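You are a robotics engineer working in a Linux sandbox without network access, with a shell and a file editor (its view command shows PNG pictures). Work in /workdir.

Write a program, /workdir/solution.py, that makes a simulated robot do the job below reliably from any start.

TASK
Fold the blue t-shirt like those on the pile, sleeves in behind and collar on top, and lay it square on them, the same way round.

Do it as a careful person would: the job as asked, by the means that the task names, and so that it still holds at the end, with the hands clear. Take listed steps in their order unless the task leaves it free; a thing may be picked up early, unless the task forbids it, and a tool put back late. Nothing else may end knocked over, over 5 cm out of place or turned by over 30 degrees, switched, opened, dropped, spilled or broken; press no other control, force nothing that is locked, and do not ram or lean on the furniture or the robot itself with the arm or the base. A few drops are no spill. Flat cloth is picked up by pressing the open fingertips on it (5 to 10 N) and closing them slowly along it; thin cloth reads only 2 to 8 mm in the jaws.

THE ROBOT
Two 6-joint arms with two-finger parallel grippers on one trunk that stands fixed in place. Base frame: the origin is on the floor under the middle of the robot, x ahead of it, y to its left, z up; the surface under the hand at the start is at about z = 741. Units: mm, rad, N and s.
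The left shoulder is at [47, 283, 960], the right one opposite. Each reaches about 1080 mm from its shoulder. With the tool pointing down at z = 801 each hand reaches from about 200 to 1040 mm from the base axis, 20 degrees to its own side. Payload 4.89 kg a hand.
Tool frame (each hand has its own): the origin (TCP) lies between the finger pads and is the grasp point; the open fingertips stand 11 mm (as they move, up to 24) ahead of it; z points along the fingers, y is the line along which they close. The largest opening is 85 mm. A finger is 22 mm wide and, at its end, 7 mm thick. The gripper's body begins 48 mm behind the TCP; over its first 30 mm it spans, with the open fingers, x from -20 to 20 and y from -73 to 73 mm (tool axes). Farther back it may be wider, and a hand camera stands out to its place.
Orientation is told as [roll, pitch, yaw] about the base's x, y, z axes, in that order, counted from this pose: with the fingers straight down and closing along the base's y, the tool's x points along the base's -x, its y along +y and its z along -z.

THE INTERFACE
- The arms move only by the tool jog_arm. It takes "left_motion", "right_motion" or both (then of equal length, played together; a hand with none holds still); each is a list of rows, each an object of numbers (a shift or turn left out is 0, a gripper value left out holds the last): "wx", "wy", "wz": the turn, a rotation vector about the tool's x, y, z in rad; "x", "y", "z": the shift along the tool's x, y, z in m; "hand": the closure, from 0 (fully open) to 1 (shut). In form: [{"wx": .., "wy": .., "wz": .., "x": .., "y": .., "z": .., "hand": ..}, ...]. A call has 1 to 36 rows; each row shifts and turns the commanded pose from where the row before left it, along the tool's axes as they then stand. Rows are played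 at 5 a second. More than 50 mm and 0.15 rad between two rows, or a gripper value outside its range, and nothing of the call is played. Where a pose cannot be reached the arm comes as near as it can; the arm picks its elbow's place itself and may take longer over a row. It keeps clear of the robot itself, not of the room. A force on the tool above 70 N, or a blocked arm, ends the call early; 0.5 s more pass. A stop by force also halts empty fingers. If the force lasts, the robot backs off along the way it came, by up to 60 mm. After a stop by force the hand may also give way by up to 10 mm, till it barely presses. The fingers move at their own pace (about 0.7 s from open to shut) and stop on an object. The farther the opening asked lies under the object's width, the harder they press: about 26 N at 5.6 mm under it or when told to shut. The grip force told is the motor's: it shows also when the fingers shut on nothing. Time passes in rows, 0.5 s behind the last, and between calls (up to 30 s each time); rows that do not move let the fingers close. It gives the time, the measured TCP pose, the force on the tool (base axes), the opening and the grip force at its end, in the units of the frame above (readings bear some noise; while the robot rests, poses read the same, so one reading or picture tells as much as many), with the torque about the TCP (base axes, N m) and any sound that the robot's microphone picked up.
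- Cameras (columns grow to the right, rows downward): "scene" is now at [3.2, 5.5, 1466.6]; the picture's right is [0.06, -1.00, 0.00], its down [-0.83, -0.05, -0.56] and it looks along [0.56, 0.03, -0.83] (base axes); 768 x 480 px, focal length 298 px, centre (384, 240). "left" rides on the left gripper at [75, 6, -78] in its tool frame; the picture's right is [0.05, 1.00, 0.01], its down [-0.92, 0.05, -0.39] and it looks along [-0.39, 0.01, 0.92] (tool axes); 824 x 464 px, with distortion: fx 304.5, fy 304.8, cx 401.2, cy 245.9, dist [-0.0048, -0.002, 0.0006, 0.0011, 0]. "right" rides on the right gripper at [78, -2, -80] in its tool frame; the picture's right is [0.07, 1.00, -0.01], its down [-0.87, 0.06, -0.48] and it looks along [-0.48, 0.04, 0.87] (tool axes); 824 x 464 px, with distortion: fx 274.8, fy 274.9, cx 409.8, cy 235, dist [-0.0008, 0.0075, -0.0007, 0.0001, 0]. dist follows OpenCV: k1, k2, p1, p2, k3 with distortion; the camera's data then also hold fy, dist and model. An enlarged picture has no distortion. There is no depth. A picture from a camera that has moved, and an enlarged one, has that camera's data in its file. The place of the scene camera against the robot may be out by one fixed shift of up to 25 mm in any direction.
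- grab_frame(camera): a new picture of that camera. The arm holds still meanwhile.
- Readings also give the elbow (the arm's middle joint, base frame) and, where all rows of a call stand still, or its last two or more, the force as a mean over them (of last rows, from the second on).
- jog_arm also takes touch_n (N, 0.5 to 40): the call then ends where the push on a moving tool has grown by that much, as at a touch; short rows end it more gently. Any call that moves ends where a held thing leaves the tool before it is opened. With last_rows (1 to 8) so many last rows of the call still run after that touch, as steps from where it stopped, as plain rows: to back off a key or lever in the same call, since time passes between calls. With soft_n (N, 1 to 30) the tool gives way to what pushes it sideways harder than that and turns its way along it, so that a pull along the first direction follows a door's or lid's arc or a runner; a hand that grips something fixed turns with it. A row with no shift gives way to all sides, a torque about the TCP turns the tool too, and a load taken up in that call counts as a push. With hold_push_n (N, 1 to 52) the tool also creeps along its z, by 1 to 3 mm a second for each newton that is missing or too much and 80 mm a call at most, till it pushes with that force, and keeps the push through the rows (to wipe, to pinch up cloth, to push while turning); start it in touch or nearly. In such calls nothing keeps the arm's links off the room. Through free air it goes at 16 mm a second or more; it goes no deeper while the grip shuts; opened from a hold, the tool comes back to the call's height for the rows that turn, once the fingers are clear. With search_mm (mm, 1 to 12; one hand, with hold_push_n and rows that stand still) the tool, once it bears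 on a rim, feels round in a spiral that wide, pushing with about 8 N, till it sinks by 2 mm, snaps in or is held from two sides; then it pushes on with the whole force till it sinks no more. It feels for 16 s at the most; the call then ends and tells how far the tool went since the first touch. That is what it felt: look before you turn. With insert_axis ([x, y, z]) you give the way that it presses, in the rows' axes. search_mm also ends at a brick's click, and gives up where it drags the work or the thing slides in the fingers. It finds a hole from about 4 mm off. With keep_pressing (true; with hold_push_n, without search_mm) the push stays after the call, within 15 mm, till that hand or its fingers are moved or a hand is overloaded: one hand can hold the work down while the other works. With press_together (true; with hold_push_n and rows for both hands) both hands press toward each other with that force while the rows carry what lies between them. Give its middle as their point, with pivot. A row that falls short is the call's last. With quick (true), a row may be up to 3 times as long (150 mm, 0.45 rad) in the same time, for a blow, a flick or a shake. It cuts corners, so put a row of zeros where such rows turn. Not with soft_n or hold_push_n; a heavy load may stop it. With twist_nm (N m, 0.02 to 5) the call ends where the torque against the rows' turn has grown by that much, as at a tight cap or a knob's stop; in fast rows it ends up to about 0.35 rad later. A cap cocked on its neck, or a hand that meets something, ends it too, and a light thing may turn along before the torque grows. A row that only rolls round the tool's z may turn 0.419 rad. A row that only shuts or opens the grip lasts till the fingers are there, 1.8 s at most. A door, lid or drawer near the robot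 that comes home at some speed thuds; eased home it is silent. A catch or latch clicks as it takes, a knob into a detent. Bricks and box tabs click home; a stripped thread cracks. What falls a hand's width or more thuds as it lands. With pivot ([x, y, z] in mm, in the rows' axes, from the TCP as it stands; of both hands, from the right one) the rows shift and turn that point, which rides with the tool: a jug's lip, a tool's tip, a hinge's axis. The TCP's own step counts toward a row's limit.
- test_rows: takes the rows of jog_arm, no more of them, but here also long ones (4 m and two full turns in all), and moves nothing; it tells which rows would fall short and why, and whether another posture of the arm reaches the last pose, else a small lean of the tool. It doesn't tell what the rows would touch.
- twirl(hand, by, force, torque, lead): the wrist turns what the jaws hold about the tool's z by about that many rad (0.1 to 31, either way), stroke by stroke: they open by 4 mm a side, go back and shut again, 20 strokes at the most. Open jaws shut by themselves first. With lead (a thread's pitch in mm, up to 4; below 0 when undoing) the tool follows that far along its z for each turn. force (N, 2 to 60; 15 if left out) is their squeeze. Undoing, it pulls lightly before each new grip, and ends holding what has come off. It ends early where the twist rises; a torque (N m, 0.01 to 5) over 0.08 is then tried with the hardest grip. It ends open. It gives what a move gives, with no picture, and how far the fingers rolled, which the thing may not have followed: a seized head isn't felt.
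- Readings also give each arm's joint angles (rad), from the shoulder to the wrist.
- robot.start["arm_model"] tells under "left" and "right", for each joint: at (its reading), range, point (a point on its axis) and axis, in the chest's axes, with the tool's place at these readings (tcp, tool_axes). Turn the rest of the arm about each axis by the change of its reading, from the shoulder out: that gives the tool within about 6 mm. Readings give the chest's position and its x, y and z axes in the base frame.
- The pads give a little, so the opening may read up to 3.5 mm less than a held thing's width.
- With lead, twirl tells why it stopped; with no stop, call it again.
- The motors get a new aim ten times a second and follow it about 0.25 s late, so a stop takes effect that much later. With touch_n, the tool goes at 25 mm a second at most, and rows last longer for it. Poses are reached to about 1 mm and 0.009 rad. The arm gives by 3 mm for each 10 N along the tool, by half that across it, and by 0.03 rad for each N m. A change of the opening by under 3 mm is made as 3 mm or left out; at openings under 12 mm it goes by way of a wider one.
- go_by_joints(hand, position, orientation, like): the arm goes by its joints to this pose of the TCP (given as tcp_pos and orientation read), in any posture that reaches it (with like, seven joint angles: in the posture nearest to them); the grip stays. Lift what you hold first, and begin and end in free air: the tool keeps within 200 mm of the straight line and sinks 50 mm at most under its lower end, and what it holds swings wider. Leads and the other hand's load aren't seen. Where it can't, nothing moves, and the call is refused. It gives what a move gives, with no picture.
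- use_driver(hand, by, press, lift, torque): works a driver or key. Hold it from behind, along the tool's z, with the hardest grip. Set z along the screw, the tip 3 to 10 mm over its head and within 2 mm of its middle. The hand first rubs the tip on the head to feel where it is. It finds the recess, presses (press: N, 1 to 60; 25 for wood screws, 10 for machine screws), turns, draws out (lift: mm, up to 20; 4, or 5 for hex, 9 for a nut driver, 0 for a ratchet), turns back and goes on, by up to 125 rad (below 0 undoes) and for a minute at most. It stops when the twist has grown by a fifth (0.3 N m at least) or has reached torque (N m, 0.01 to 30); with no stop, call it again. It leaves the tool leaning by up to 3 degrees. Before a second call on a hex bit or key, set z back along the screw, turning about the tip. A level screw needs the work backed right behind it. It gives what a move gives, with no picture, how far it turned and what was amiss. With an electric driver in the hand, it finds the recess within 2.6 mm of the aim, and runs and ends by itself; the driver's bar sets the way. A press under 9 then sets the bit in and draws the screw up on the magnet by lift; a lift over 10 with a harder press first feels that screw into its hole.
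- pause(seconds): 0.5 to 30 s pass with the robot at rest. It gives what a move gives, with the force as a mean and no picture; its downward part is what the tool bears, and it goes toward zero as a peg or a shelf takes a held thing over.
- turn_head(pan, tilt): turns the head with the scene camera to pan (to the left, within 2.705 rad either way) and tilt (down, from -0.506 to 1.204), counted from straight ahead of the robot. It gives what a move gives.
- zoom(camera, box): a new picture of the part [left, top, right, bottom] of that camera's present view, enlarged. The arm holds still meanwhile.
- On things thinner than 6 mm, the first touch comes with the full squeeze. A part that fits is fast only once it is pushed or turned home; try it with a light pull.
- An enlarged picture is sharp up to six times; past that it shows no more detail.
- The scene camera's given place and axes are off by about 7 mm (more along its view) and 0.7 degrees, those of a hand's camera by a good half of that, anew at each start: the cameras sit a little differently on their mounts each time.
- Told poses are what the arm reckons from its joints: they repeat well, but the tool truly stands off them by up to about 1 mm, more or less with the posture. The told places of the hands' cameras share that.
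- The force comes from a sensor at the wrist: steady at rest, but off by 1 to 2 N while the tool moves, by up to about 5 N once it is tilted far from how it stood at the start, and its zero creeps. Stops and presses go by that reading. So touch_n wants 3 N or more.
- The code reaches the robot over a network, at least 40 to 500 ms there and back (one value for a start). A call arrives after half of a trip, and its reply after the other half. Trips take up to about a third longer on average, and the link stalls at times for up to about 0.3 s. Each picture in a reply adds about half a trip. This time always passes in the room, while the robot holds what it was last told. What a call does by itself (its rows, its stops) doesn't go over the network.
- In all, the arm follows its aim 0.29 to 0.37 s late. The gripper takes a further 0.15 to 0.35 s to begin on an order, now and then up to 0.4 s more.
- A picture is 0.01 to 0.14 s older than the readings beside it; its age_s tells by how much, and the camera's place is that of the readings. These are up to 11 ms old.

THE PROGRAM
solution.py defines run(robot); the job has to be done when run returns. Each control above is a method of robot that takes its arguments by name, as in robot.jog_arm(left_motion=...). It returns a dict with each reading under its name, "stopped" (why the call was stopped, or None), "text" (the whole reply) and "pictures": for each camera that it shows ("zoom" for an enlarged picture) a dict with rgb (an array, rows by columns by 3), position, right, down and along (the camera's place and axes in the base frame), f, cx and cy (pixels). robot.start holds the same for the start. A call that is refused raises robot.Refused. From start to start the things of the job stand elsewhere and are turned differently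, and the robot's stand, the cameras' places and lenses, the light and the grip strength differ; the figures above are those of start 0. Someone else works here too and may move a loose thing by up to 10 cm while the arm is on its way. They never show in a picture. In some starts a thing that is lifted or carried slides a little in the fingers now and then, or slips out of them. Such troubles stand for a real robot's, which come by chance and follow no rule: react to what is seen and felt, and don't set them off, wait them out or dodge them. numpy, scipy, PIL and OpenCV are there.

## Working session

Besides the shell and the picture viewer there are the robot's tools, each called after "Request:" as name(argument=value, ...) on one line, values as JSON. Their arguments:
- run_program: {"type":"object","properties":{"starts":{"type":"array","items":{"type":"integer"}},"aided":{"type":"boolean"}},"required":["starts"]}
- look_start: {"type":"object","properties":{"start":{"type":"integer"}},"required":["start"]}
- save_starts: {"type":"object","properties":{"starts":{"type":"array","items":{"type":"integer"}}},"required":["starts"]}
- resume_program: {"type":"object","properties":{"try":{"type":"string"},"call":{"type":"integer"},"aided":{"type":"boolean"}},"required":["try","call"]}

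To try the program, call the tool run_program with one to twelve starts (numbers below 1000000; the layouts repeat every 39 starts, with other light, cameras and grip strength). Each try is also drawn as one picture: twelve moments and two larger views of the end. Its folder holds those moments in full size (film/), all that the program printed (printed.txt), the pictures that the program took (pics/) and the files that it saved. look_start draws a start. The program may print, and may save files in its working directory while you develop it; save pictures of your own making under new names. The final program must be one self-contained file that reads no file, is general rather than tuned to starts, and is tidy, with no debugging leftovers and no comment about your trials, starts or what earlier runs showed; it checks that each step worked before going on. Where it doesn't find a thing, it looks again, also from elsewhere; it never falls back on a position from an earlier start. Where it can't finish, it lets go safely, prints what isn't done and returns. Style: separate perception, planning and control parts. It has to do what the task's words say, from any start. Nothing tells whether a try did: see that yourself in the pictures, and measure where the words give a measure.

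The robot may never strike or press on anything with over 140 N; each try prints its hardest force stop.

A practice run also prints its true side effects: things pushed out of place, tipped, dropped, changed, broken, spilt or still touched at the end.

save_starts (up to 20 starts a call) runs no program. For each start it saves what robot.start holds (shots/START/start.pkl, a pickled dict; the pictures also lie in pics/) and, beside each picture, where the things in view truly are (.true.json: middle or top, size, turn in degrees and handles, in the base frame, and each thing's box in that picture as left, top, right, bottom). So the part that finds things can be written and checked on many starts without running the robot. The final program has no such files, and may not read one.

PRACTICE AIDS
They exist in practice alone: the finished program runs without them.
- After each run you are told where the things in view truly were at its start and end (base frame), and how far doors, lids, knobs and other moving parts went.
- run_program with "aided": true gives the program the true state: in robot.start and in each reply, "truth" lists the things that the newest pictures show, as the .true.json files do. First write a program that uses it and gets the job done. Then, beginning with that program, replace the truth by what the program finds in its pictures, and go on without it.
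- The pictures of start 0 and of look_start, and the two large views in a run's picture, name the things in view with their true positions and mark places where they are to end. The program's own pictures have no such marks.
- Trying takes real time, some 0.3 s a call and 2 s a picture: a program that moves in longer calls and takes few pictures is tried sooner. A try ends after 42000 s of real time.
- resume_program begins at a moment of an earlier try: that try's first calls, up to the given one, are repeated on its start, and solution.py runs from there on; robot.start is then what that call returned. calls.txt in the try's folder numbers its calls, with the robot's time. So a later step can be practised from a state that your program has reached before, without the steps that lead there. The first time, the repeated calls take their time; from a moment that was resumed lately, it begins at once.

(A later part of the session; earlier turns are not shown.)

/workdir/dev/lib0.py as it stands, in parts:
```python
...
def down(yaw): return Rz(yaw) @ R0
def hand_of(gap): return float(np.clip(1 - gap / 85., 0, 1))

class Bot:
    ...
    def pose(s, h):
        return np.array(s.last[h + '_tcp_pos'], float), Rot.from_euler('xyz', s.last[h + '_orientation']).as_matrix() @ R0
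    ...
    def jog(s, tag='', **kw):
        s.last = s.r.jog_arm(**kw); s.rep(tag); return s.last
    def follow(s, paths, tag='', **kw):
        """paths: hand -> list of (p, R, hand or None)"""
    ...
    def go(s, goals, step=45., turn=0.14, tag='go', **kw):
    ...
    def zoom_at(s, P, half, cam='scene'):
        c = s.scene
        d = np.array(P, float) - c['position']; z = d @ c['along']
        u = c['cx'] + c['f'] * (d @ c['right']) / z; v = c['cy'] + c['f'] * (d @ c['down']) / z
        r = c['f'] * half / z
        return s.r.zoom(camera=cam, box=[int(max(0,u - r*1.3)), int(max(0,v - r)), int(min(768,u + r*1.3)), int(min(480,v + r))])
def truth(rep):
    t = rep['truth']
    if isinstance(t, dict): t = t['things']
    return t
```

Request:
run_program(starts=[0], aided=true)

```text
start 0: the program ran to its end; ended at 26 s after 17 calls; force stops 0; side effects: none; picture: runs/003_start0/film.png
truly, at the start (base frame, mm): blue t-shirt middle [554.0, -31.0, 743.0], its own corners (two of the hem, then the upper outer ends) [[394.0, -268.0, 743.0], [279.0, 45.0, 743.0], [574.0, 245.0, 744.0], [749.0, -229.0, 744.0]], the middle of its top edge [744.0, 39.0, 742.0], 100% lying open; folded t-shirt middle [416.0, -385.0, 771.0]; folded t-shirt middle [420.0, -377.0, 751.0]
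truly, at the end (base frame, mm): blue t-shirt middle [554.0, -31.0, 743.0], its own corners (two of the hem, then the upper outer ends) [[394.0, -268.0, 743.0], [279.0, 45.0, 743.0], [574.0, 245.0, 744.0], [749.0, -229.0, 744.0]], the middle of its top edge [744.0, 39.0, 742.0], 100% lying open; folded t-shirt middle [420.0, -377.0, 751.0]; folded t-shirt middle [416.0, -385.0, 771.0]
 0.0, 1.6] gap 26.0 gf 0.0 | r [716.2, -316.4, 819.4] [0.0, -0.002, 2.901] F[0.5, 0.1, -0.8] gap 85.2 gf 0.1 stopped in row 4 (left hand): the held thing left the tool; the commanded pose is now the measured one
time: 16.4
left_tcp_pos: [449.1, 329.4, 764.4]
left_orientation: [0.0, 0.0, 0.0]
left_contact_force: [0.2, 0.0, 1.6]
left_mean force: [-1.48, -0.2, 8.82]
left_moment: [0.03, 0.02, -0.01]
left_finger_gap: 26.0
left_finger_force: 0.0
left_joint angles: [-0.113, 0.291, 0.0, 2.445, 2.737, 1.571, -0.113]
left_elbow: [181.9, 426.9, 1366.9]
right_tcp_pos: [716.2, -316.4, 819.4]
right_orientation: [0.0, -0.002, 2.901]
right_contact_force: [0.5, 0.1, -0.8]
right_mean force: [0.56, 0.09, -0.77]
right_moment: [-0.01, 0.08, -0.02]
right_finger_gap: 85.2
right_finger_force: 0.1
right_joint angles: [-0.047, 0.614, 0.0, 1.632, 2.246, 1.571, -2.946]
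right_elbow: [304.8, -424.2, 1307.0]
left joints allow a turn about the tool's z of: [2.793, -3.142]
chest position: [-0.1, -0.0, 960.1]
chest axes: [[1.0, 0.0, 0.0], [0.0, 1.0, 0.0], [0.0, 0.0, 1.0]]
head pan, tilt: [0.061, 0.981]
stopped in row 4 (left hand): the held thing left the tool; the commanded pose is now the measured one
go         t=17.5 rt=14 | l [449.8, 330.0, 799.6] [0.0, 0.0, 0.0] F[0.2, 0.0, 0.3] gap 26.0 gf 0.0 | r [716.2, -316.2, 819.4] [0.0, -0.002, 2.901] F[-0.3, 1.0, 0.0] gap 85.2 gf 0.0 None
g0.1       t=19.2 rt=15 | l [449.9, 329.9, 799.7] [0.0, 0.0, 0.0] F[-0.4, 0.0, 0.2] gap 77.2 gf 0.0 | r [716.1, -316.3, 819.4] [0.0, -0.002, 2.901] F[-0.3, 0.9, 0.0] gap 85.2 gf 0.1 None
g0.3       t=20.6 rt=16 | l [449.9, 329.9, 799.7] [0.0, 0.0, 0.0] F[-0.1, -0.4, 0.1] gap 60.0 gf 0.0 | r [716.1, -316.3, 819.4] [0.0, -0.002, 2.901] F[-0.3, 1.1, -0.2] gap 85.2 gf 0.0 None
g0.5       t=22.1 rt=17 | l [449.9, 329.9, 799.7] [0.0, 0.0, 0.0] F[-0.4, -0.3, 0.1] gap 43.2 gf 0.0 | r [716.1, -316.3, 819.4] [0.0, -0.002, 2.901] F[-0.6, 0.8, 0.0] gap 85.2 gf 0.0 None
g0.7       t=23.6 rt=18 | l [449.9, 329.9, 799.7] [0.0, 0.0, 0.0] F[0.4, -0.2, -0.1] gap 26.0 gf 0.0 | r [716.1, -316.3, 819.4] [0.0, -0.002, 2.901] F[-0.6, 1.0, 0.1] gap 85.2 gf 0.0 None
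g0.8       t=25.0 rt=19 | l [449.9, 329.9, 799.7] [0.0, 0.0, 0.0] F[0.0, 0.1, 0.3] gap 16.8 gf 0.0 | r [716.1, -316.3, 819.4] [0.0, -0.002, 2.901] F[-0.3, 0.8, 0.1] gap 85.2 gf 0.1 None
g0.9       t=26.4 rt=19 | l [449.9, 329.9, 799.7] [0.0, 0.0, 0.0] F[-0.1, 0.0, 0.0] gap 8.0 gf 0.2 | r [716.1, -316.3, 819.4] [0.0, -0.002, 2.901] F[-0.6, 0.9, -0.2] gap 85.2 gf 0.0 None
```

```bash
cd /workdir; ls runs/003_start0 runs/003_start0/*/; head -c 7000 runs/003_start0/printed.txt; cat runs/003_start0/calls.txt | cut -c1-200
```

```text
runs/003_start0:
calls.txt
film
film.png
pics
printed.txt
solution.py

runs/003_start0/film/:
00_0s.png
01_0s.png
02_10s.png
03_10s.png
04_10s.png
05_16s.png
06_16s.png
07_22s.png
08_22s.png
09_22s.png
10_26s.png
11_26s.png

runs/003_start0/pics/:
000_left.json
000_left.png
000_right.json
000_right.png
000_scene.json
000_scene.png
001_zoom.json
001_zoom.png
002_zoom.json
002_zoom.png
004_right.json
004_right.png
005_left.json
005_left.png
008_right.json
008_right.png
[{'name': 'blue t-shirt', 'centre': [554.0, -31.0, 743.0], 'corners': [[279.0, 45.0, 743.0], [394.0, -268.0, 743.0], [749.0, -229.0, 744.0], [574.0, 245.0, 744.0]], 'top_z': 749.0, 'own_corners': [[394.0, -268.0, 743.0], [279.0, 45.0, 743.0], [574.0, 245.0, 744.0], [749.0, -229.0, 744.0]], 'lies_open': 1.0, 'neck': [744.0, 39.0, 742.0]}, {'name': 'folded t-shirt', 'centre': [416.0, -385.0, 771.0], 'corners': [[288.0, -344.0, 771.0], [320.0, -481.0, 771.0], [524.0, -456.0, 777.0], [482.0, -273.0, 761.0]], 'top_z': 782.0}, {'name': 'folded t-shirt', 'centre': [420.0, -377.0, 751.0], 'corners': [[299.0, -333.0, 754.0], [324.0, -465.0, 753.0], [520.0, -451.0, 757.0], [487.0, -273.0, 758.0]], 'top_z': 761.0}]
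{'position': array([   3.2,    5.5, 1466.6]), 'right': array([ 0.0615, -0.9981,  0.    ]), 'down': array([-0.8292, -0.0511, -0.5565]), 'along': array([ 0.5555,  0.0342, -0.8308]), 'f': 1125.1, 'cx': -201.8, 'cy': 151.2, 'age_s': 0.039, 'rgb': (480, 768, 3)}
3.78 times; it has an f, cx and cy of its own
['stopped', 'text', '3.78 times; it has an f, cx and cy of its own', 'truth', 'pictures']
go         t=3.4 rt=3 | l [554.1, 29.7, 1023.3] [0.0, 0.0, 0.0] F[0.0, 0.2, -0.3] gap 85.2 gf 0.0 | r [416.2, -384.2, 971.3] [0.0, 0.0, 0.0] F[1.1, 0.1, 0.1] gap 85.2 gf 0.1 None
time: 3.4
left_tcp_pos: [554.1, 29.7, 1023.3]
left_orientation: [0.0, 0.0, 0.0]
left_contact_force: [0.0, 0.2, -0.3]
left_moment: [-0.02, -0.01, -0.01]
left_finger_gap: 85.2
left_finger_force: 0.0
left_joint angles: [0.454, 0.325, 0.0, 1.497, 1.822, 1.571, 0.454]
left_elbow: [178.8, 353.9, 1363.0]
right_tcp_pos: [416.2, -384.2, 971.3]
right_orientation: [0.0, 0.0, 0.0]
right_contact_force: [1.1, 0.1, 0.1]
right_moment: [0.0, 0.16, 0.0]
right_finger_gap: 85.2
right_finger_force: 0.1
right_joint angles: [-0.283, -0.309, 0.0, 2.278, 1.967, 1.571, -0.283]
right_elbow: [-62.1, -377.0, 1365.2]
left joints allow a turn about the tool's z of: [3.491, -2.618]
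right joints allow a turn about the tool's z of: [3.316, -2.618]
chest position: [-0.1, -0.0, 960.1]
chest axes: [[1.0, 0.0, 0.0], [0.0, 1.0, 0.0], [0.0, 0.0, 1.0]]
head pan, tilt: [0.061, 0.981]
[]
go         t=9.8 rt=8 | l [449.3, 328.7, 789.2] [-0.003, 0.0, 0.0] F[0.4, -0.1, 0.1] gap 40.0 gf 0.0 | r [716.1, -316.3, 819.5] [0.0, -0.002, 2.901] F[0.3, -0.2, -0.1] gap 85.2 gf 0.0 None
go         t=12.6 rt=11 | l [449.2, 329.3, 763.2] [-0.001, 0.0, 0.0] F[0.1, -0.3, 0.9] gap 40.0 gf 0.0 | r [716.2, -316.4, 819.3] [0.0, -0.002, 2.901] F[0.7, 0.2, -0.8] gap 85.2 gf 0.0 stopped in row 9 (left hand): the force on the tool changed by as much as was asked; the commanded pose now lies on the row's line, as far along as the tool got
time: 12.6
left_tcp_pos: [449.2, 329.3, 763.2]
left_orientation: [-0.001, 0.0, 0.0]
left_contact_force: [0.1, -0.3, 0.9]
left_moment: [0.04, -0.03, 0.0]
left_finger_gap: 40.0
left_finger_force: 0.0
left_joint angles: [-0.115, 0.297, 0.0, 2.447, 2.742, 1.569, -0.115]
left_elbow: [183.9, 427.0, 1365.8]
right_tcp_pos: [716.2, -316.4, 819.3]
right_orientation: [0.0, -0.002, 2.901]
right_contact_force: [0.7, 0.2, -0.8]
right_moment: [-0.02, 0.11, -0.02]
right_finger_gap: 85.2
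right_finger_force: 0.0
right_joint angles: [-0.047, 0.614, 0.0, 1.632, 2.246, 1.571, -2.946]
right_elbow: [304.8, -424.2, 1307.0]
left joints allow a turn about the tool's z of: [2.793, -3.142]
chest position: [0.0, -0.0, 960.1]
chest axes: [[1.0, 0.0, 0.0], [0.0, 1.0, 0.0], [0.0, 0.0, 1.0]]
head pan, tilt: [0.061, 0.981]
stopped in row 9 (left hand): the force on the tool changed by as much as was asked; the commanded pose now lies on the row's line, as far along as the tool got
press      t=14.4 rt=12 | l [449.2, 329.3, 763.1] [0.0, 0.0, 0.0] F[-1.7, 0.3, 9.4] gap 40.0 gf 0.3 | r [716.0, -316.4, 819.5] [0.0, -0.002, 2.901] F[0.5, 0.0, -1.0] gap 85.2 gf 0.0 None
close      t=16.4 rt=13 | l [449.1, 329.4, 764.4] [0.0, 0.0, 0.0] F[0.2, 0.0, 1.6] gap 26.0 gf 0.0 | r [716.2, -316.4, 819.4] [0.0, -0.002, 2.901] F[0.5, 0.1, -0.8] gap 85.2 gf 0.1 stopped in row 4 (left hand): the held thing left the tool; the commanded pose is now the measured one
time: 16.4
left_tcp_pos: [449.1, 329.4, 764.4]
left_orientation: [0.0, 0.0, 0.0]
left_contact_force: [0.2, 0.0, 1.6]
left_mean force: [-1.48, -0.2, 8.82]
left_moment: [0.03, 0.02, -0.01]
left_finger_gap: 26.0
left_finger_force: 0.0
left_joint angles: [-0.113, 0.291, 0.0, 2.445, 2.737, 1.571, -0.113]
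left_elbow: [181.9, 426.9, 1366.9]
right_tcp_pos: [716.2, -316.4, 819.4]
right_orientation: [0.0, -0.002, 2.901]
right_contact_force: [0.5, 0.1, -0.8]
right_mean force: [0.56, 0.09, -0.77]
right_moment: [-0.01, 0.08, -0.02]
right_finger_gap: 85.2
right_finger_force: 0.1
right_joint angles: [-0.047, 0.614, 0.0, 1.632, 2.246, 1.571, -2.946]
right_elbow: [304.8, -424.2, 1307.0]
left joints allow a turn about the tool's z of: [2.793, -3.142]
chest position: [-0.1, -0.0, 960.1]
chest axes: [[1.0, 0.0, 0.0], [0.0, 1.0, 0.0], [0.0, 0.0, 1.0]]
head pan, tilt: [0.061, 0.981]
stopped in row 4 (left hand): the held thing left the tool; the commanded pose is now the measured one
go         t=17.5 rt=14 | l [449.8, 330.0, 799.6] [0.0, 0.0, 0.0] F[0.2, 0.0, 0.3] gap 26.0 gf 0.0 | r [716.2, -316.2, 819.4] [0.0, -0.002, 2.901] F[-0.3, 1.0, 0.0] gap 85.2 gf 0.0 None
g0.1       t=19.2 rt=15 | l [449.9, 329.9, 799.7] [0.0, 0.0, 0.0] F[-0.4, 0.0, 0.2] gap 77.2 gf 0.0 | r [716.1, -316.3, 819.4] [0.0, -0.002, 2.901] F[-0.3, 0.9, 0.0] gap 85.2 gf 0.1 None
g0.3       t=20.6 rt=16 | l [449.9, 329.9, 799.7] [0.0, 0.0, 0.0] F[-0.1, -0.4, 0.1] gap 60.0 gf 0.0 | r [716.1, -316.3, 819.4] [0.0, -0.002, 2.901] F[-0.3, 1.1, -0.2] gap 85.2 gf 0.0 None
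g0.5       t=22.1 rt=17 | l [449.9, 329.9, 799.7] [0.0, 0.0, 0.0] F[-0.4, -0.3, 0.1] gap 43.2 gf 0.0 | r [716.1, -316.3, 819.4] [0.0, -0.002, 2.901] F[-0.6, 0.8, 0.0] gap 85.2 gf 0.0 None
g0.7       t=23.6 rt=18 | l [449.9, 329.9, 799.7] [0.0, 0.0, 0.0] F[0.4, -0.2, -0.1] gap 26.0 gf 0.0 | r [716.1, -316.3, 819.4] [0.0, -0.002, 2.901] F[-0.6, 1.0, 0.1] gap 85.2 gf 0.0 None
g0.8       t=25.0 rt=19 | l [449.9, 329.9, 799.7] [0.0, 0.0, 0.0] F[0.0, 0.1, 0.3] gap 16.8 gf 0.0 | r [716.1, -316.3, 819.4] [0.0, -0.002, 2.901] F[-0.3, 0.8, 0.1] gap 85.2 gf 0.1 None
g0.9       t=26.4 rt=19 | l [449.9, 329.9, 799.7] [0.0, 0.0, 0.0] F[-0.1, 0.0, 0.0] gap 8.0 gf 0.2 | r [716.1, -316.3, 819.4] [0.0, -0.002, 2.901] F[-0.6, 0.9, -0.2] gap 85.2 gf 0.0 None
1 0.1 s zoom
2 0.4 s zoom
3 3.4 s jog_arm
4 3.6 s grab_frame
5 3.9 s grab_frame
6 9.8 s jog_arm
7 10.0 s grab_frame
8 12.6 s jog_arm
9 14.4 s jog_arm
10 16.4 s jog_arm
11 17.5 s jog_arm
12 19.2 s jog_arm
13 20.6 s jog_arm
14 22.1 s jog_arm
15 23.6 s jog_arm
16 25.0 s jog_arm
17 26.4 s jog_arm
```

View /workdir/runs/003_start0/film.png

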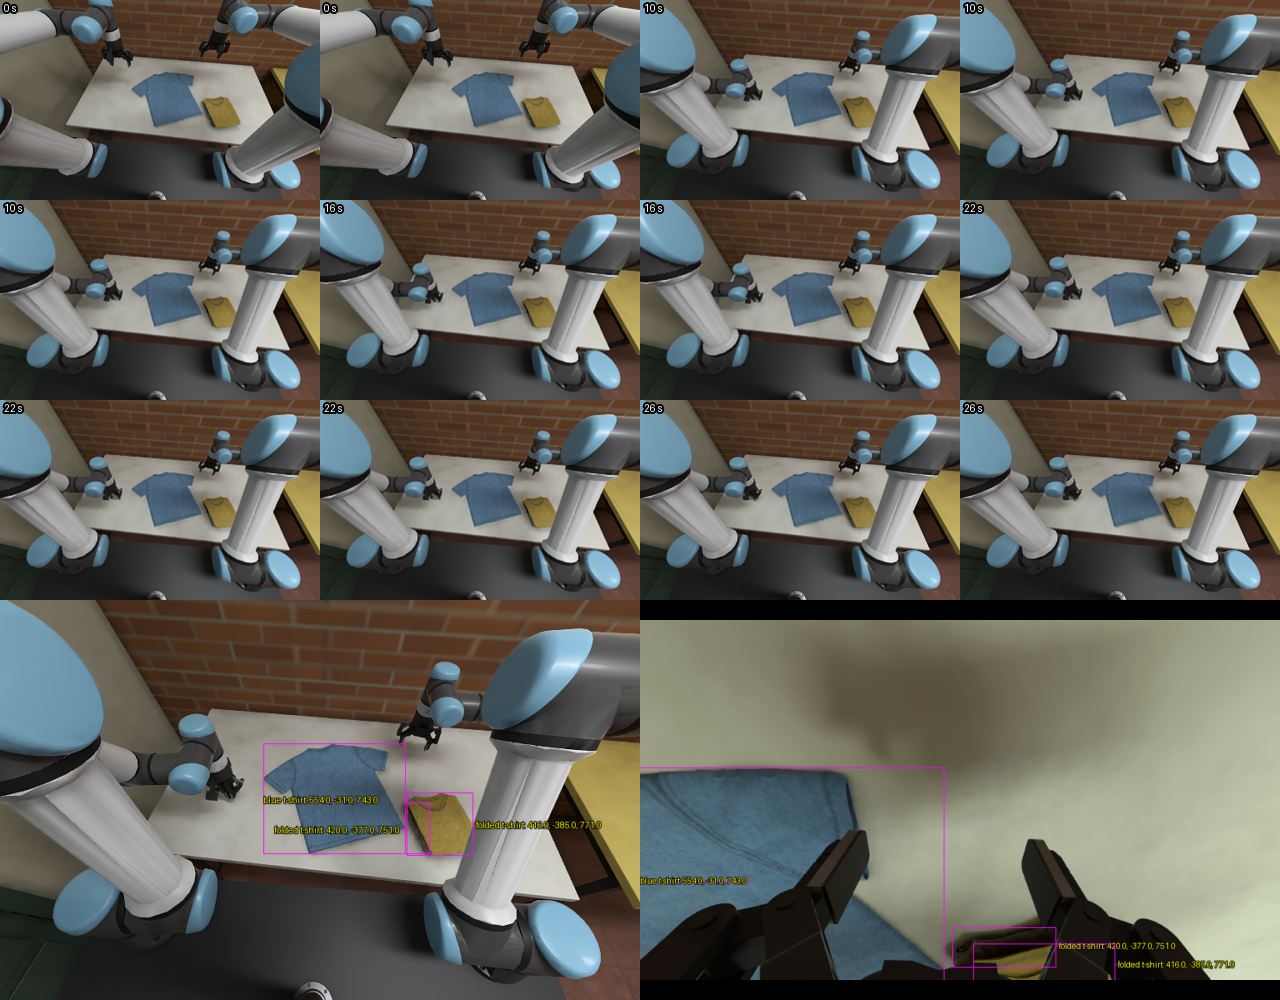

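```bash
cd /workdir; cat > dev/mont.py <<'EOF'
import sys,cv2,numpy as np
out,cols,w=sys.argv[1],int(sys.argv[2]),int(sys.argv[3]); ims=[]
h=int(w*0.6)
for f in sys.argv[4:]:
    im=cv2.imread(f); s=min(w/im.shape[1],h/im.shape[0]); im=cv2.resize(im,None,fx=s,fy=s,interpolation=cv2.INTER_AREA)[:h,:w]
    c=np.zeros((h,w,3),np.uint8); c[:im.shape[0],:im.shape[1]]=im
    cv2.putText(c,f.split('/')[1][-8:]+' '+f.split('/')[-1][:-4],(3,14),0,0.45,(0,0,255),1); ims.append(c)
while len(ims)%cols: ims.append(ims[0]*0)
cv2.imwrite(out,np.vstack([np.hstack(ims[i:i+cols]) for i in range(0,len(ims),cols)]))
EOF
python3 dev/mont.py pics/a.png 2 800 runs/003_start0/pics/00[1245]*.png
```

```text
(no output)
```

View /workdir/pics/a.png

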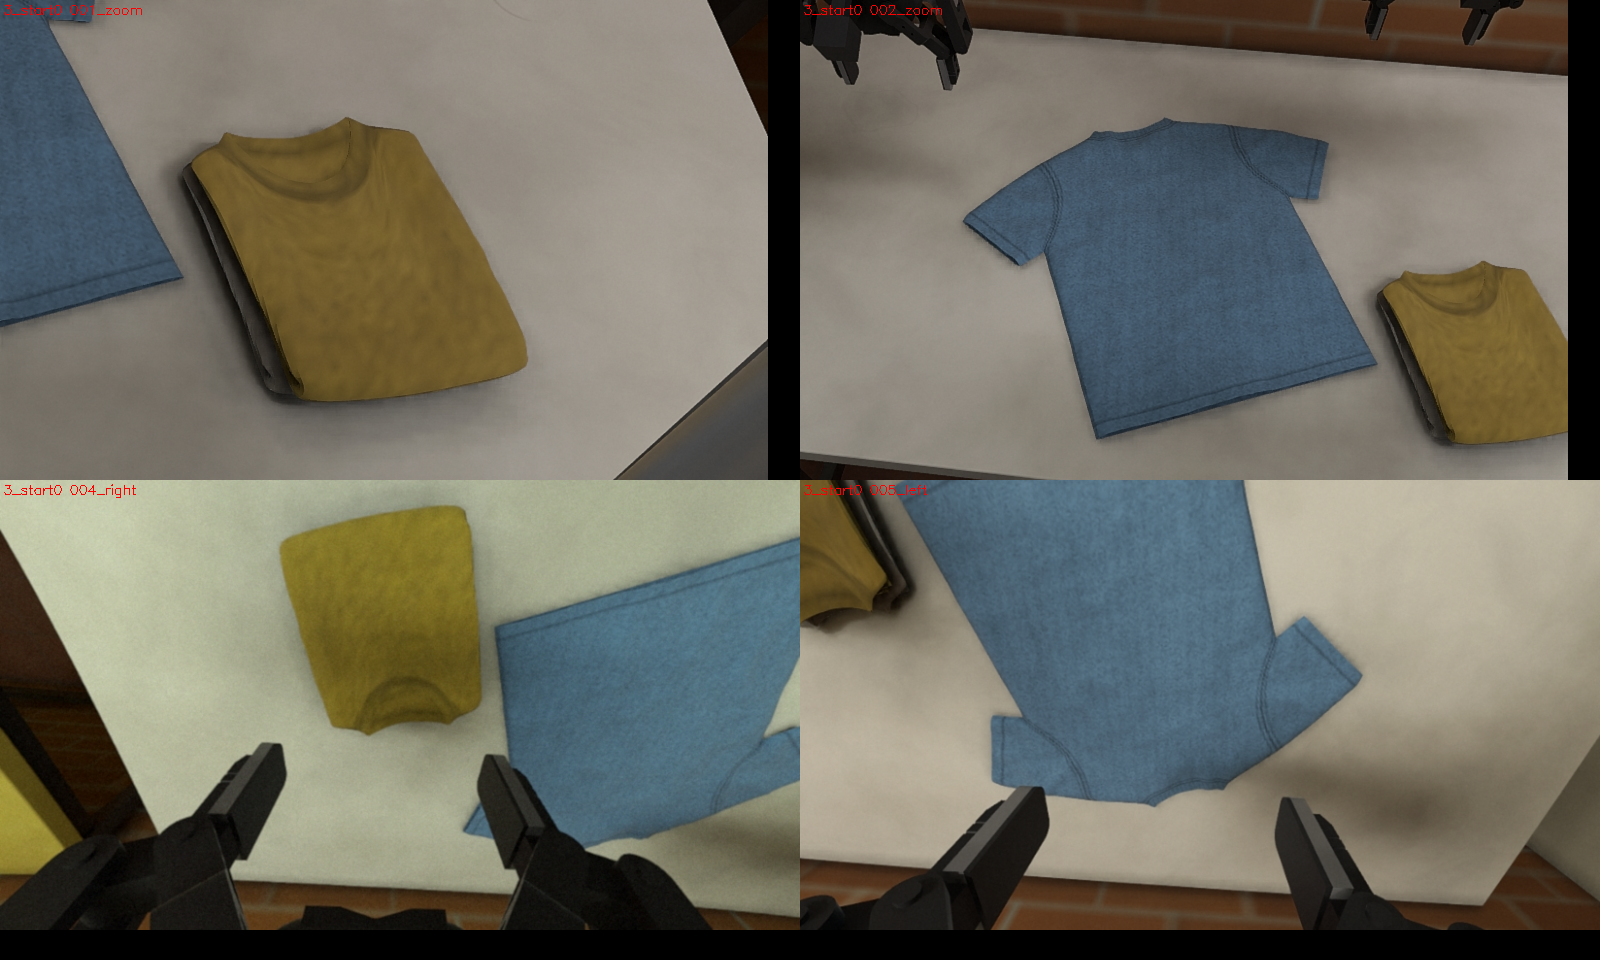

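```bash
cd /workdir; cat > dev/rect.py <<'EOF'
import json,cv2,numpy as np
def load(f):
    c=json.load(open(f[:-4]+'.json')); c={k:(np.array(v) if isinstance(v,list) else v) for k,v in c.items()}
    c['rgb']=cv2.imread(f)[:,:,::-1].copy(); return c
def proj(c,P):
    d=P-c['position']; z=d@c['along']; x=d@c['right']/z; y=d@c['down']/z
    if 'dist' in c:
        k1,k2,p1,p2,k3=c['dist']; r=x*x+y*y; f=1+k1*r+k2*r*r+k3*r**3
        x,y=x*f+2*p1*x*y+p2*(r+2*x*x), y*f+p1*(r+2*y*y)+2*p2*x*y
    return c['cx']+c['f']*x, c['cy']+c.get('fy',c['f'])*y
def rect(c,o,ang,z,ur,vr,s=1.5,grid=50):
    u=np.array([np.cos(ang),np.sin(ang),0]); v=np.array([-u[1],u[0],0])
    U=np.arange(ur[1],ur[0],-1/s); V=np.arange(vr[1],vr[0],-1/s)
    P=np.array([o[0],o[1],z])+U[:,None,None]*u+V[None,:,None]*v
    x,y=proj(c,P)
    im=cv2.remap(c['rgb'],(x-.5).astype('f4'),(y-.5).astype('f4'),cv2.INTER_LINEAR)[:,:,::-1].copy()
    if grid:
        for a in range(-1000,1000,grid):
            for b in range(-1000,1000,grid):
                cv2.circle(im,(int((vr[1]-b)*s),int((ur[1]-a)*s)),1,(0,0,255) if a and b else (0,255,0),-1)
    return im
EOF
cd dev; python3 -c "
from rect import *
a=rect(load('../runs/003_start0/pics/002_zoom.png'),[336.5,-111.5],np.radians(20.2),744,(-50,500),(-300,300))
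b=rect(load('../runs/003_start0/pics/004_right.png'),[416,-385],np.radians(13),779,(-275,275),(-200,200))
cv2.imwrite('../pics/a.png',np.hstack([a,b]))"
```

```text
(no output)
```

View /workdir/pics/a.png

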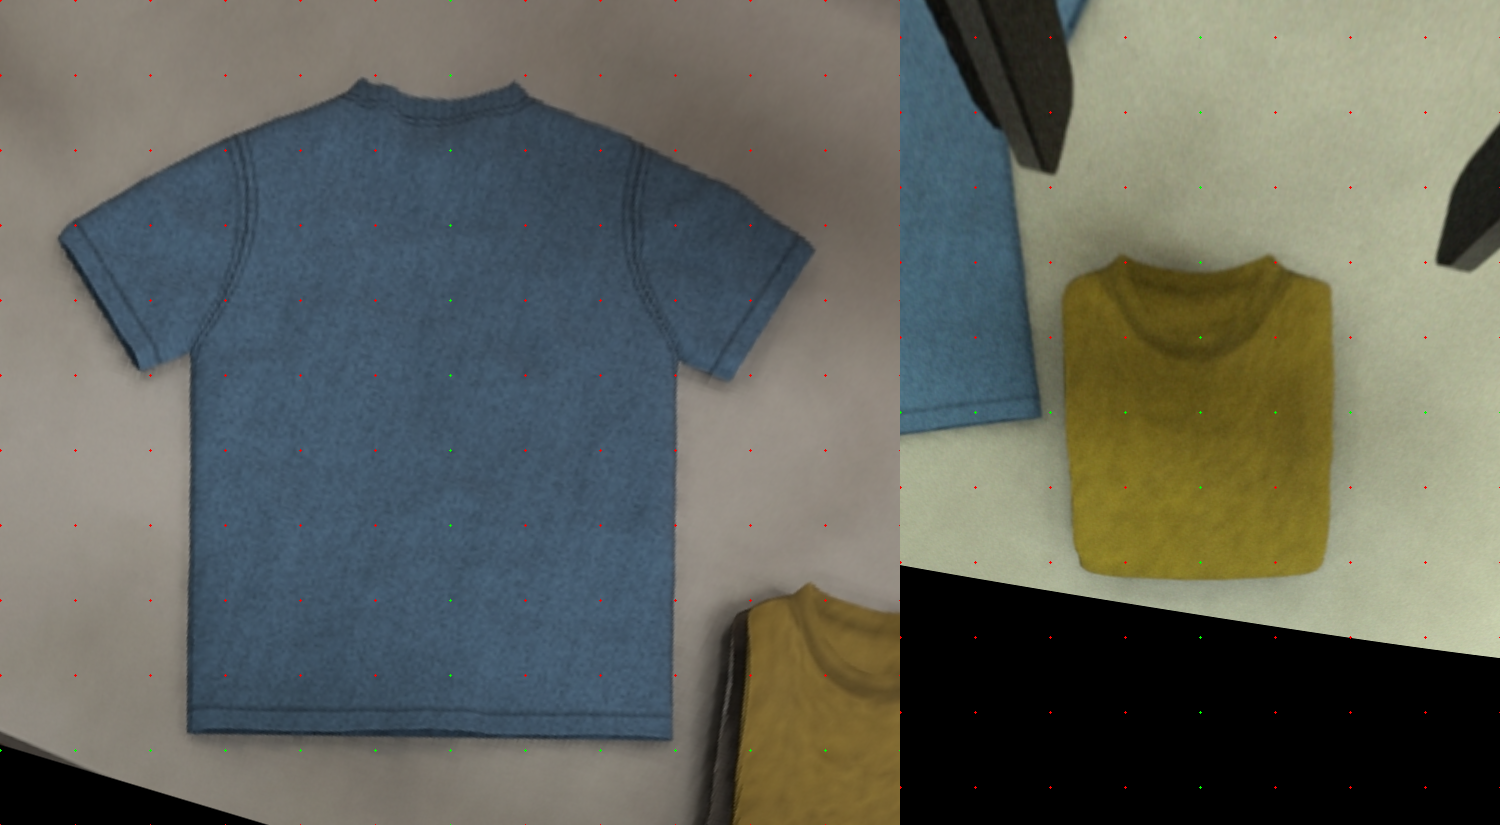

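```bash
cd /workdir; cat >> dev/lib0.py <<'EOF'
def tip(gap): return float(np.interp(gap,[0,20,40,60,75,85],[24,23.7,22,18.5,14.5,11]))
class Frame:
    def __init__(s,o,ang,z):
        s.o=np.array([o[0],o[1],z]); s.a=ang; s.u=np.array([np.cos(ang),np.sin(ang),0]); s.v=np.array([-s.u[1],s.u[0],0])
    def P(s,u,v,h=0): return s.o+u*s.u+v*s.v+np.array([0,0,h])
def shirt_frame(T):
    sh = [t for t in T if t['name'].startswith('blue')][0]
    oc=np.array(sh['own_corners']); hm=(oc[0]+oc[1])/2; d=np.array(sh['neck'])-hm
    return Frame(hm,np.arctan2(d[1],d[0]),sh['centre'][2]-2)
def at(tipp,R,gap,g='same'):
    return (tipp-R[:,2]*tip(gap),R,hand_of(gap) if g=='same' else g)
def pinch(b,hands,gap,force=7,n=10):
    b.jog('press',**{h+'_motion':[{}]*6 for h in hands},hold_push_n=force)
    for k in range(5):
        g0=max(b.last[h+'_finger_gap'] for h in hands)
        b.jog('close',**{h+'_motion':[{'hand':hand_of(g)} for g in np.linspace(b.last[h+'_finger_gap'],0,int(g0/4)+2)[1:]]+[{}]*2 for h in hands},hold_push_n=force)
        if not b.last['stopped']: break
EOF
cat > dev/e2.py <<'EOF'
def run(robot):
    b = Bot(robot); b.scene = robot.start['pictures']['scene']
    F = shirt_frame(truth(robot.start))
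    for side,far,near in ((1,'left','right'),(-1,'right','left')):
        G={far:(325,222*side),near:(22,150*side)}
        R=down(F.a)
        b.go({h:at(F.P(*G[h],40),R,40) for h in G})
        b.go({h:at(F.P(*G[h],7),R,40) for h in G},step=10)
        pinch(b,list(G),40)
        robot.grab_frame(camera=far); robot.grab_frame(camera=near)
        def arc(h,t):
            r=abs(G[h][1])-88
            tilt=0 if side==1 else np.clip((t-0.8)/2,0,1)*0.8
            Q=Rot.from_rotvec(F.u*side*tilt).as_matrix()@R
            return at(F.P(G[h][0],side*(88+r*np.cos(t)),0.8*r*np.sin(t)+3+10*t/np.pi),Q,0)
        b.follow({h:[arc(h,t) for t in np.linspace(0,np.pi/2,12)[1:]] for h in G},'arc')
        b.zoom_at(F.P(220,0,0),300); robot.grab_frame(camera=near)
        b.follow({h:[arc(h,t) for t in np.linspace(np.pi/2,np.pi,12)[1:]] for h in G},'arc')
        b.zoom_at(F.P(220,0,0),300); robot.grab_frame(camera=near)
        b.jog('open',**{h+'_motion':[{'hand':hand_of(30)}] for h in G})
        b.go({h:(b.pose(h)[0]-b.pose(h)[1][:,2]*60,b.pose(h)[1],None) for h in G},step=15)
        robot.grab_frame(camera=near)
        b.go({'left':([550,300,1000],down(0),None),'right':([550,-300,1000],down(0),None)})
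        print(b.zoom_at(F.P(220,0,0),300)['truth'])
EOF
cat dev/lib0.py dev/e2.py > solution.py
```

```text
(no output)
```

Request:
run_program(starts=[19], aided=true)

```text
start 19: the program ran to its end; ended at 124 s after 34 calls; force stops 0; side effects: none; picture: runs/004_start19/film.png
truly, at the start (base frame, mm): blue t-shirt middle [596.0, 2.0, 749.0], its own corners (two of the hem, then the upper outer ends) [[364.0, -164.0, 748.0], [364.0, 169.0, 749.0], [711.0, 254.0, 749.0], [709.0, -250.0, 749.0]], the middle of its top edge [798.0, 2.0, 748.0], 100% lying open; folded t-shirt middle [490.0, -485.0, 776.0]; folded t-shirt middle [496.0, -478.0, 757.0]
truly, at the end (base frame, mm): blue t-shirt middle [595.0, -11.0, 755.0], its own corners (two of the hem, then the upper outer ends) [[400.0, -131.0, 748.0], [367.0, -7.0, 760.0], [709.0, -48.0, 758.0], [694.0, 51.0, 767.0]], the middle of its top edge [794.0, 11.0, 748.0], 46% lying open; folded t-shirt middle [490.0, -485.0, 776.0]; folded t-shirt middle [496.0, -478.0, 757.0]
 760.0]], 'top_z': 767.0}]
go         t=69.7 rt=561 | l [387.3, -148.6, 807.3] [0.003, 0.003, 0.004] F[0.1, 0.7, 0.6] gap 40.4 gf 0.0 | r [689.6, -219.7, 809.5] [0.003, 0.0, -0.004] F[0.2, 0.2, 0.1] gap 40.0 gf 0.1 None
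go         t=71.4 rt=564 | l [386.2, -147.2, 775.5] [0.003, 0.003, 0.004] F[-0.1, 0.2, 0.5] gap 40.4 gf 0.1 | r [688.4, -220.6, 776.1] [0.003, 0.0, -0.002] F[0.4, -0.2, 0.5] gap 40.0 gf 0.2 None
press      t=73.5 rt=576 | l [386.4, -147.4, 770.5] [0.004, 0.001, -0.003] F[-0.7, 1.3, 7.5] gap 40.8 gf 1.2 | r [688.4, -219.9, 770.7] [0.002, -0.002, -0.002] F[-1.0, 0.0, 7.7] gap 40.0 gf 1.0 None
close      t=108.8 rt=941 | l [386.6, -147.3, 771.8] [0.004, -0.005, -0.003] F[-0.1, 1.1, 6.7] gap 0.0 gf 67.9 | r [688.6, -219.8, 772.5] [-0.004, -0.004, 0.002] F[-0.4, 0.0, 6.7] gap 2.8 gf 26.0 None
arc        t=112.7 rt=984 | l [385.7, -77.8, 824.6] [-0.31, 0.005, 0.003] F[0.9, 0.9, 1.7] gap 0.0 gf 68.2 | r [688.6, -79.2, 881.6] [-0.305, 0.002, -0.002] F[-0.4, -0.8, -0.7] gap 2.8 gf 25.2 None
arc        t=116.7 rt=1021 | l [386.5, -6.7, 776.7] [-0.801, 0.0, -0.001] F[2.9, 3.2, 2.5] gap 0.0 gf 67.6 | r [689.1, 64.8, 776.7] [-0.799, 0.0, 0.0] F[0.0, -0.4, -0.9] gap 2.8 gf 25.7 None
open       t=119.2 rt=1044 | l [386.7, -6.8, 777.8] [-0.801, 0.0, -0.001] F[3.0, 2.9, 5.0] gap 30.0 gf 0.0 | r [688.9, 64.9, 777.6] [-0.799, 0.0, 0.0] F[0.4, 0.0, 1.3] gap 30.0 gf 0.1 None
go         t=120.4 rt=1054 | l [385.8, 2.2, 784.6] [-0.801, 0.0, -0.001] F[2.7, 1.9, 2.3] gap 30.0 gf 0.1 | r [688.9, 65.5, 777.8] [-0.798, -0.002, 0.0] F[0.2, -1.1, 0.9] gap 30.0 gf 0.0 None
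go         t=124.0 rt=1075 | l [551.2, 299.7, 1000.6] [-0.005, 0.002, -0.002] F[-0.2, 0.2, 0.4] gap 30.0 gf 0.1 | r [549.8, -299.8, 1000.9] [-0.002, -0.004, 0.004] F[0.5, -0.1, -0.4] gap 30.0 gf 0.1 None
[{'name': 'blue t-shirt', 'centre': [595.0, -11.0, 755.0], 'corners': [[370.0, 78.0, 760.0], [400.0, -131.0, 748.0], [789.0, -76.0, 758.0], [808.0, 59.0, 756.0]], 'top_z': 779.0, 'own_corners': [[400.0, -131.0, 748.0], [367.0, -7.0, 760.0], [709.0, -48.0, 758.0], [694.0, 51.0, 767.0]], 'lies_open': 0.46, 'neck': [794.0, 11.0, 748.0]}, {'name': 'folded t-shirt', 'centre': [490.0, -485.0, 776.0], 'corners': [[377.0, -415.0, 777.0], [375.0, -554.0, 777.0], [577.0, -579.0, 782.0], [580.0, -393.0, 784.0]], 'top_z': 787.0}, {'name': 'folded t-shirt', 'centre': [496.0, -478.0, 757.0], 'corners': [[378.0, -543.0, 759.0], [578.0, -577.0, 763.0], [589.0, -392.0, 764.0], [386.0, -404.0, 760.0]], 'top_z': 767.0}]
```

```bash
cd /workdir; cut -c1-330 runs/004_start19/printed.txt | head -12; python3 dev/mont.py pics/a.png 4 500 runs/004_start19/pics/0{0[1-9],[1-9]?}*.png
```

```text
go         t=3.6 rt=2 | l [689.2, 223.6, 809.0] [0.0, 0.0, 0.002] F[0.3, 0.4, 0.4] gap 40.0 gf 0.2 | r [386.0, 152.1, 808.3] [0.0, -0.002, -0.002] F[0.8, -0.5, 0.0] gap 40.0 gf 0.0 None
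go         t=5.2 rt=5 | l [689.5, 223.9, 776.2] [0.0, 0.002, -0.007] F[0.1, 0.3, 0.7] gap 40.0 gf 0.2 | r [386.5, 152.8, 776.6] [0.0, -0.002, -0.002] F[0.4, 0.1, 0.3] gap 40.0 gf 0.0 None
press      t=7.3 rt=17 | l [689.8, 223.8, 770.9] [0.002, 0.002, -0.007] F[-1.3, 0.5, 6.9] gap 40.0 gf 0.9 | r [386.7, 152.8, 770.8] [-0.005, -0.002, -0.002] F[-0.5, -1.1, 7.4] gap 40.4 gf 1.3 None
close      t=50.2 rt=453 | l [689.8, 223.9, 772.6] [0.0, -0.002, -0.005] F[-0.8, 0.7, 7.0] gap 2.4 gf 84.5 | r [386.9, 153.3, 772.5] [-0.005, -0.003, -0.004] F[0.1, -0.9, 6.7] gap 2.8 gf 35.1 None
arc        t=54.2 rt=494 | l [688.7, 90.0, 883.5] [0.0, 0.0, 0.004] F[-0.1, 0.8, 0.1] gap 2.4 gf 84.5 | r [386.0, 89.7, 824.9] [0.005, 0.005, -0.004] F[0.2, 0.5, -0.7] gap 2.8 gf 35.5 None
arc        t=58.2 rt=525 | l [688.2, -44.1, 784.5] [0.0, -0.002, -0.005] F[-0.4, 0.3, 0.8] gap 2.4 gf 83.8 | r [386.3, 28.4, 784.3] [-0.005, -0.002, 0.005] F[0.3, 0.0, 0.8] gap 2.8 gf 35.1 None
open       t=60.7 rt=547 | l [688.3, -43.9, 784.6] [0.0, 0.0, -0.005] F[0.2, 0.0, 1.1] gap 30.4 gf 0.0 | r [386.3, 28.5, 784.4] [-0.004, -0.003, 0.005] F[0.4, 0.1, 0.2] gap 30.0 gf 0.1 None
go         t=62.4 rt=555 | l [688.9, -44.0, 844.6] [0.0, -0.002, -0.005] F[0.1, 0.1, -0.6] gap 30.4 gf 0.0 | r [386.1, 28.3, 844.4] [-0.004, -0.003, 0.005] F[0.3, -0.2, -0.6] gap 30.0 gf 0.0 None
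go         t=65.7 rt=558 | l [550.2, 300.9, 1000.6] [-0.005, 0.002, -0.005] F[0.2, -0.2, 0.4] gap 30.4 gf 0.0 | r [550.3, -300.7, 997.6] [0.004, 0.005, -0.002] F[0.1, 0.0, -0.1] gap 30.0 gf 0.0 None
[{'name': 'blue t-shirt', 'centre': [594.0, -28.0, 752.0], 'corners': [[364.0, -145.0, 748.0], [710.0, -230.0, 748.0], [809.0, 72.0, 756.0], [365.0, 84.0, 760.0]], 'top_z': 779.0, 'own_corners': [[364.0, -145.0, 748.0], [364.0, -4.0, 761.0], [708.0, -33.0, 763.0], [710.0, -230.0, 748.0]], 'lies_open': 0.71, 'neck': [795.0, 24.0,
go         t=69.7 rt=561 | l [387.3, -148.6, 807.3] [0.003, 0.003, 0.004] F[0.1, 0.7, 0.6] gap 40.4 gf 0.0 | r [689.6, -219.7, 809.5] [0.003, 0.0, -0.004] F[0.2, 0.2, 0.1] gap 40.0 gf 0.1 None
go         t=71.4 rt=564 | l [386.2, -147.2, 775.5] [0.003, 0.003, 0.004] F[-0.1, 0.2, 0.5] gap 40.4 gf 0.1 | r [688.4, -220.6, 776.1] [0.003, 0.0, -0.002] F[0.4, -0.2, 0.5] gap 40.0 gf 0.2 None
```

View /workdir/pics/a.png

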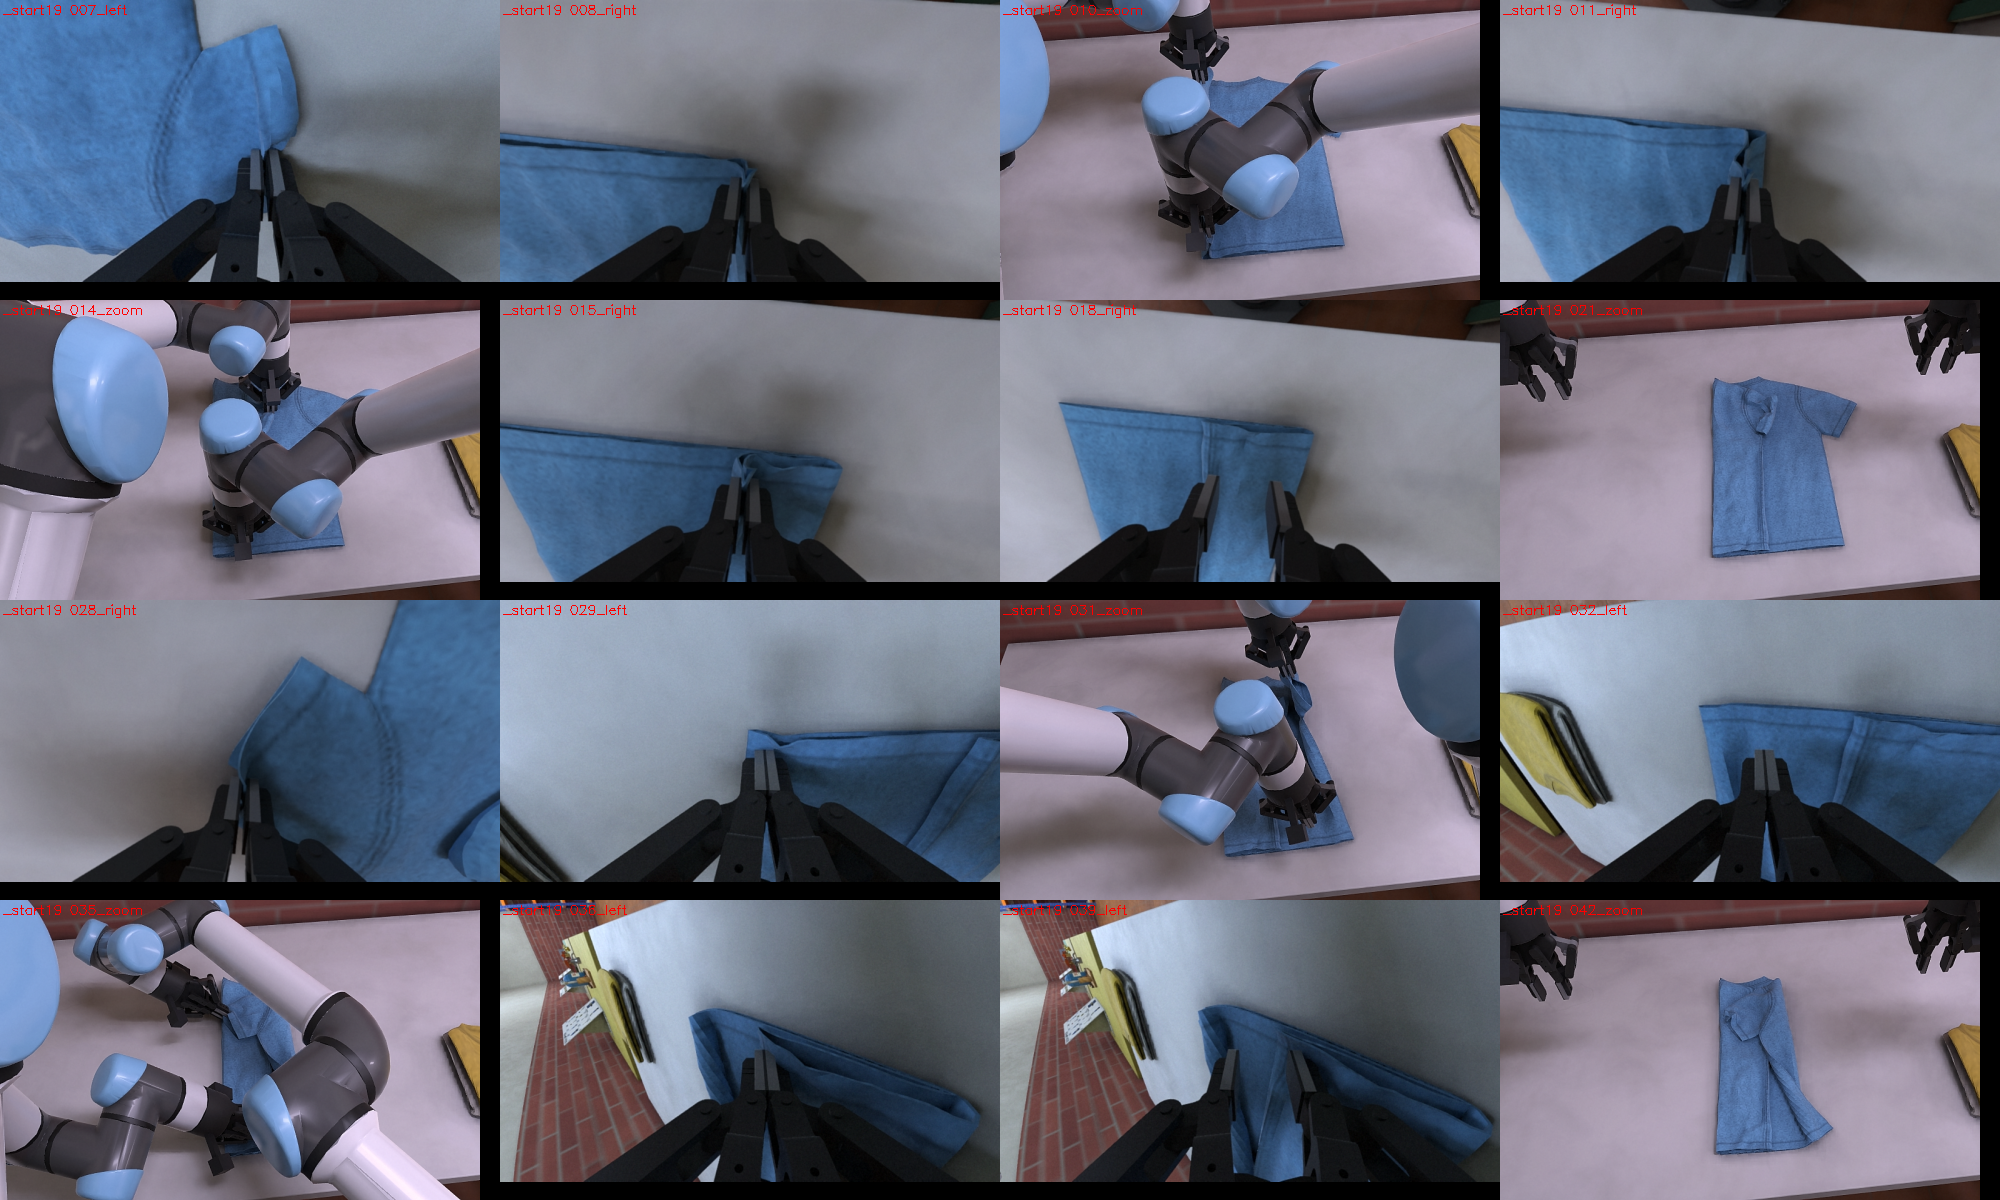

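```bash
cd /workdir; cd runs/004_start19/pics; cd /workdir; python3 dev/mont.py pics/a.png 2 800 runs/004_start19/pics/0{07,15,21,42}*.png; cat runs/004_start19/calls.txt | tr '\n' ';'
```

```text
1 3.6 s jog_arm;2 5.2 s jog_arm;3 7.3 s jog_arm;4 50.2 s jog_arm;5 50.6 s grab_frame;6 51.0 s grab_frame;7 54.2 s jog_arm;8 54.5 s zoom;9 55.0 s grab_frame;10 58.2 s jog_arm;11 58.5 s zoom;12 58.9 s grab_frame;13 60.7 s jog_arm;14 62.4 s jog_arm;15 62.7 s grab_frame;16 65.7 s jog_arm;17 66.0 s zoom;18 69.7 s jog_arm;19 71.4 s jog_arm;20 73.5 s jog_arm;21 108.8 s jog_arm;22 109.0 s grab_frame;23 109.5 s grab_frame;24 112.7 s jog_arm;25 113.0 s zoom;26 113.4 s grab_frame;27 116.7 s jog_arm;28 117.0 s zoom;29 117.5 s grab_frame;30 119.2 s jog_arm;31 120.4 s jog_arm;32 120.6 s grab_frame;33 124.0 s jog_arm;34 124.2 s zoom;
```

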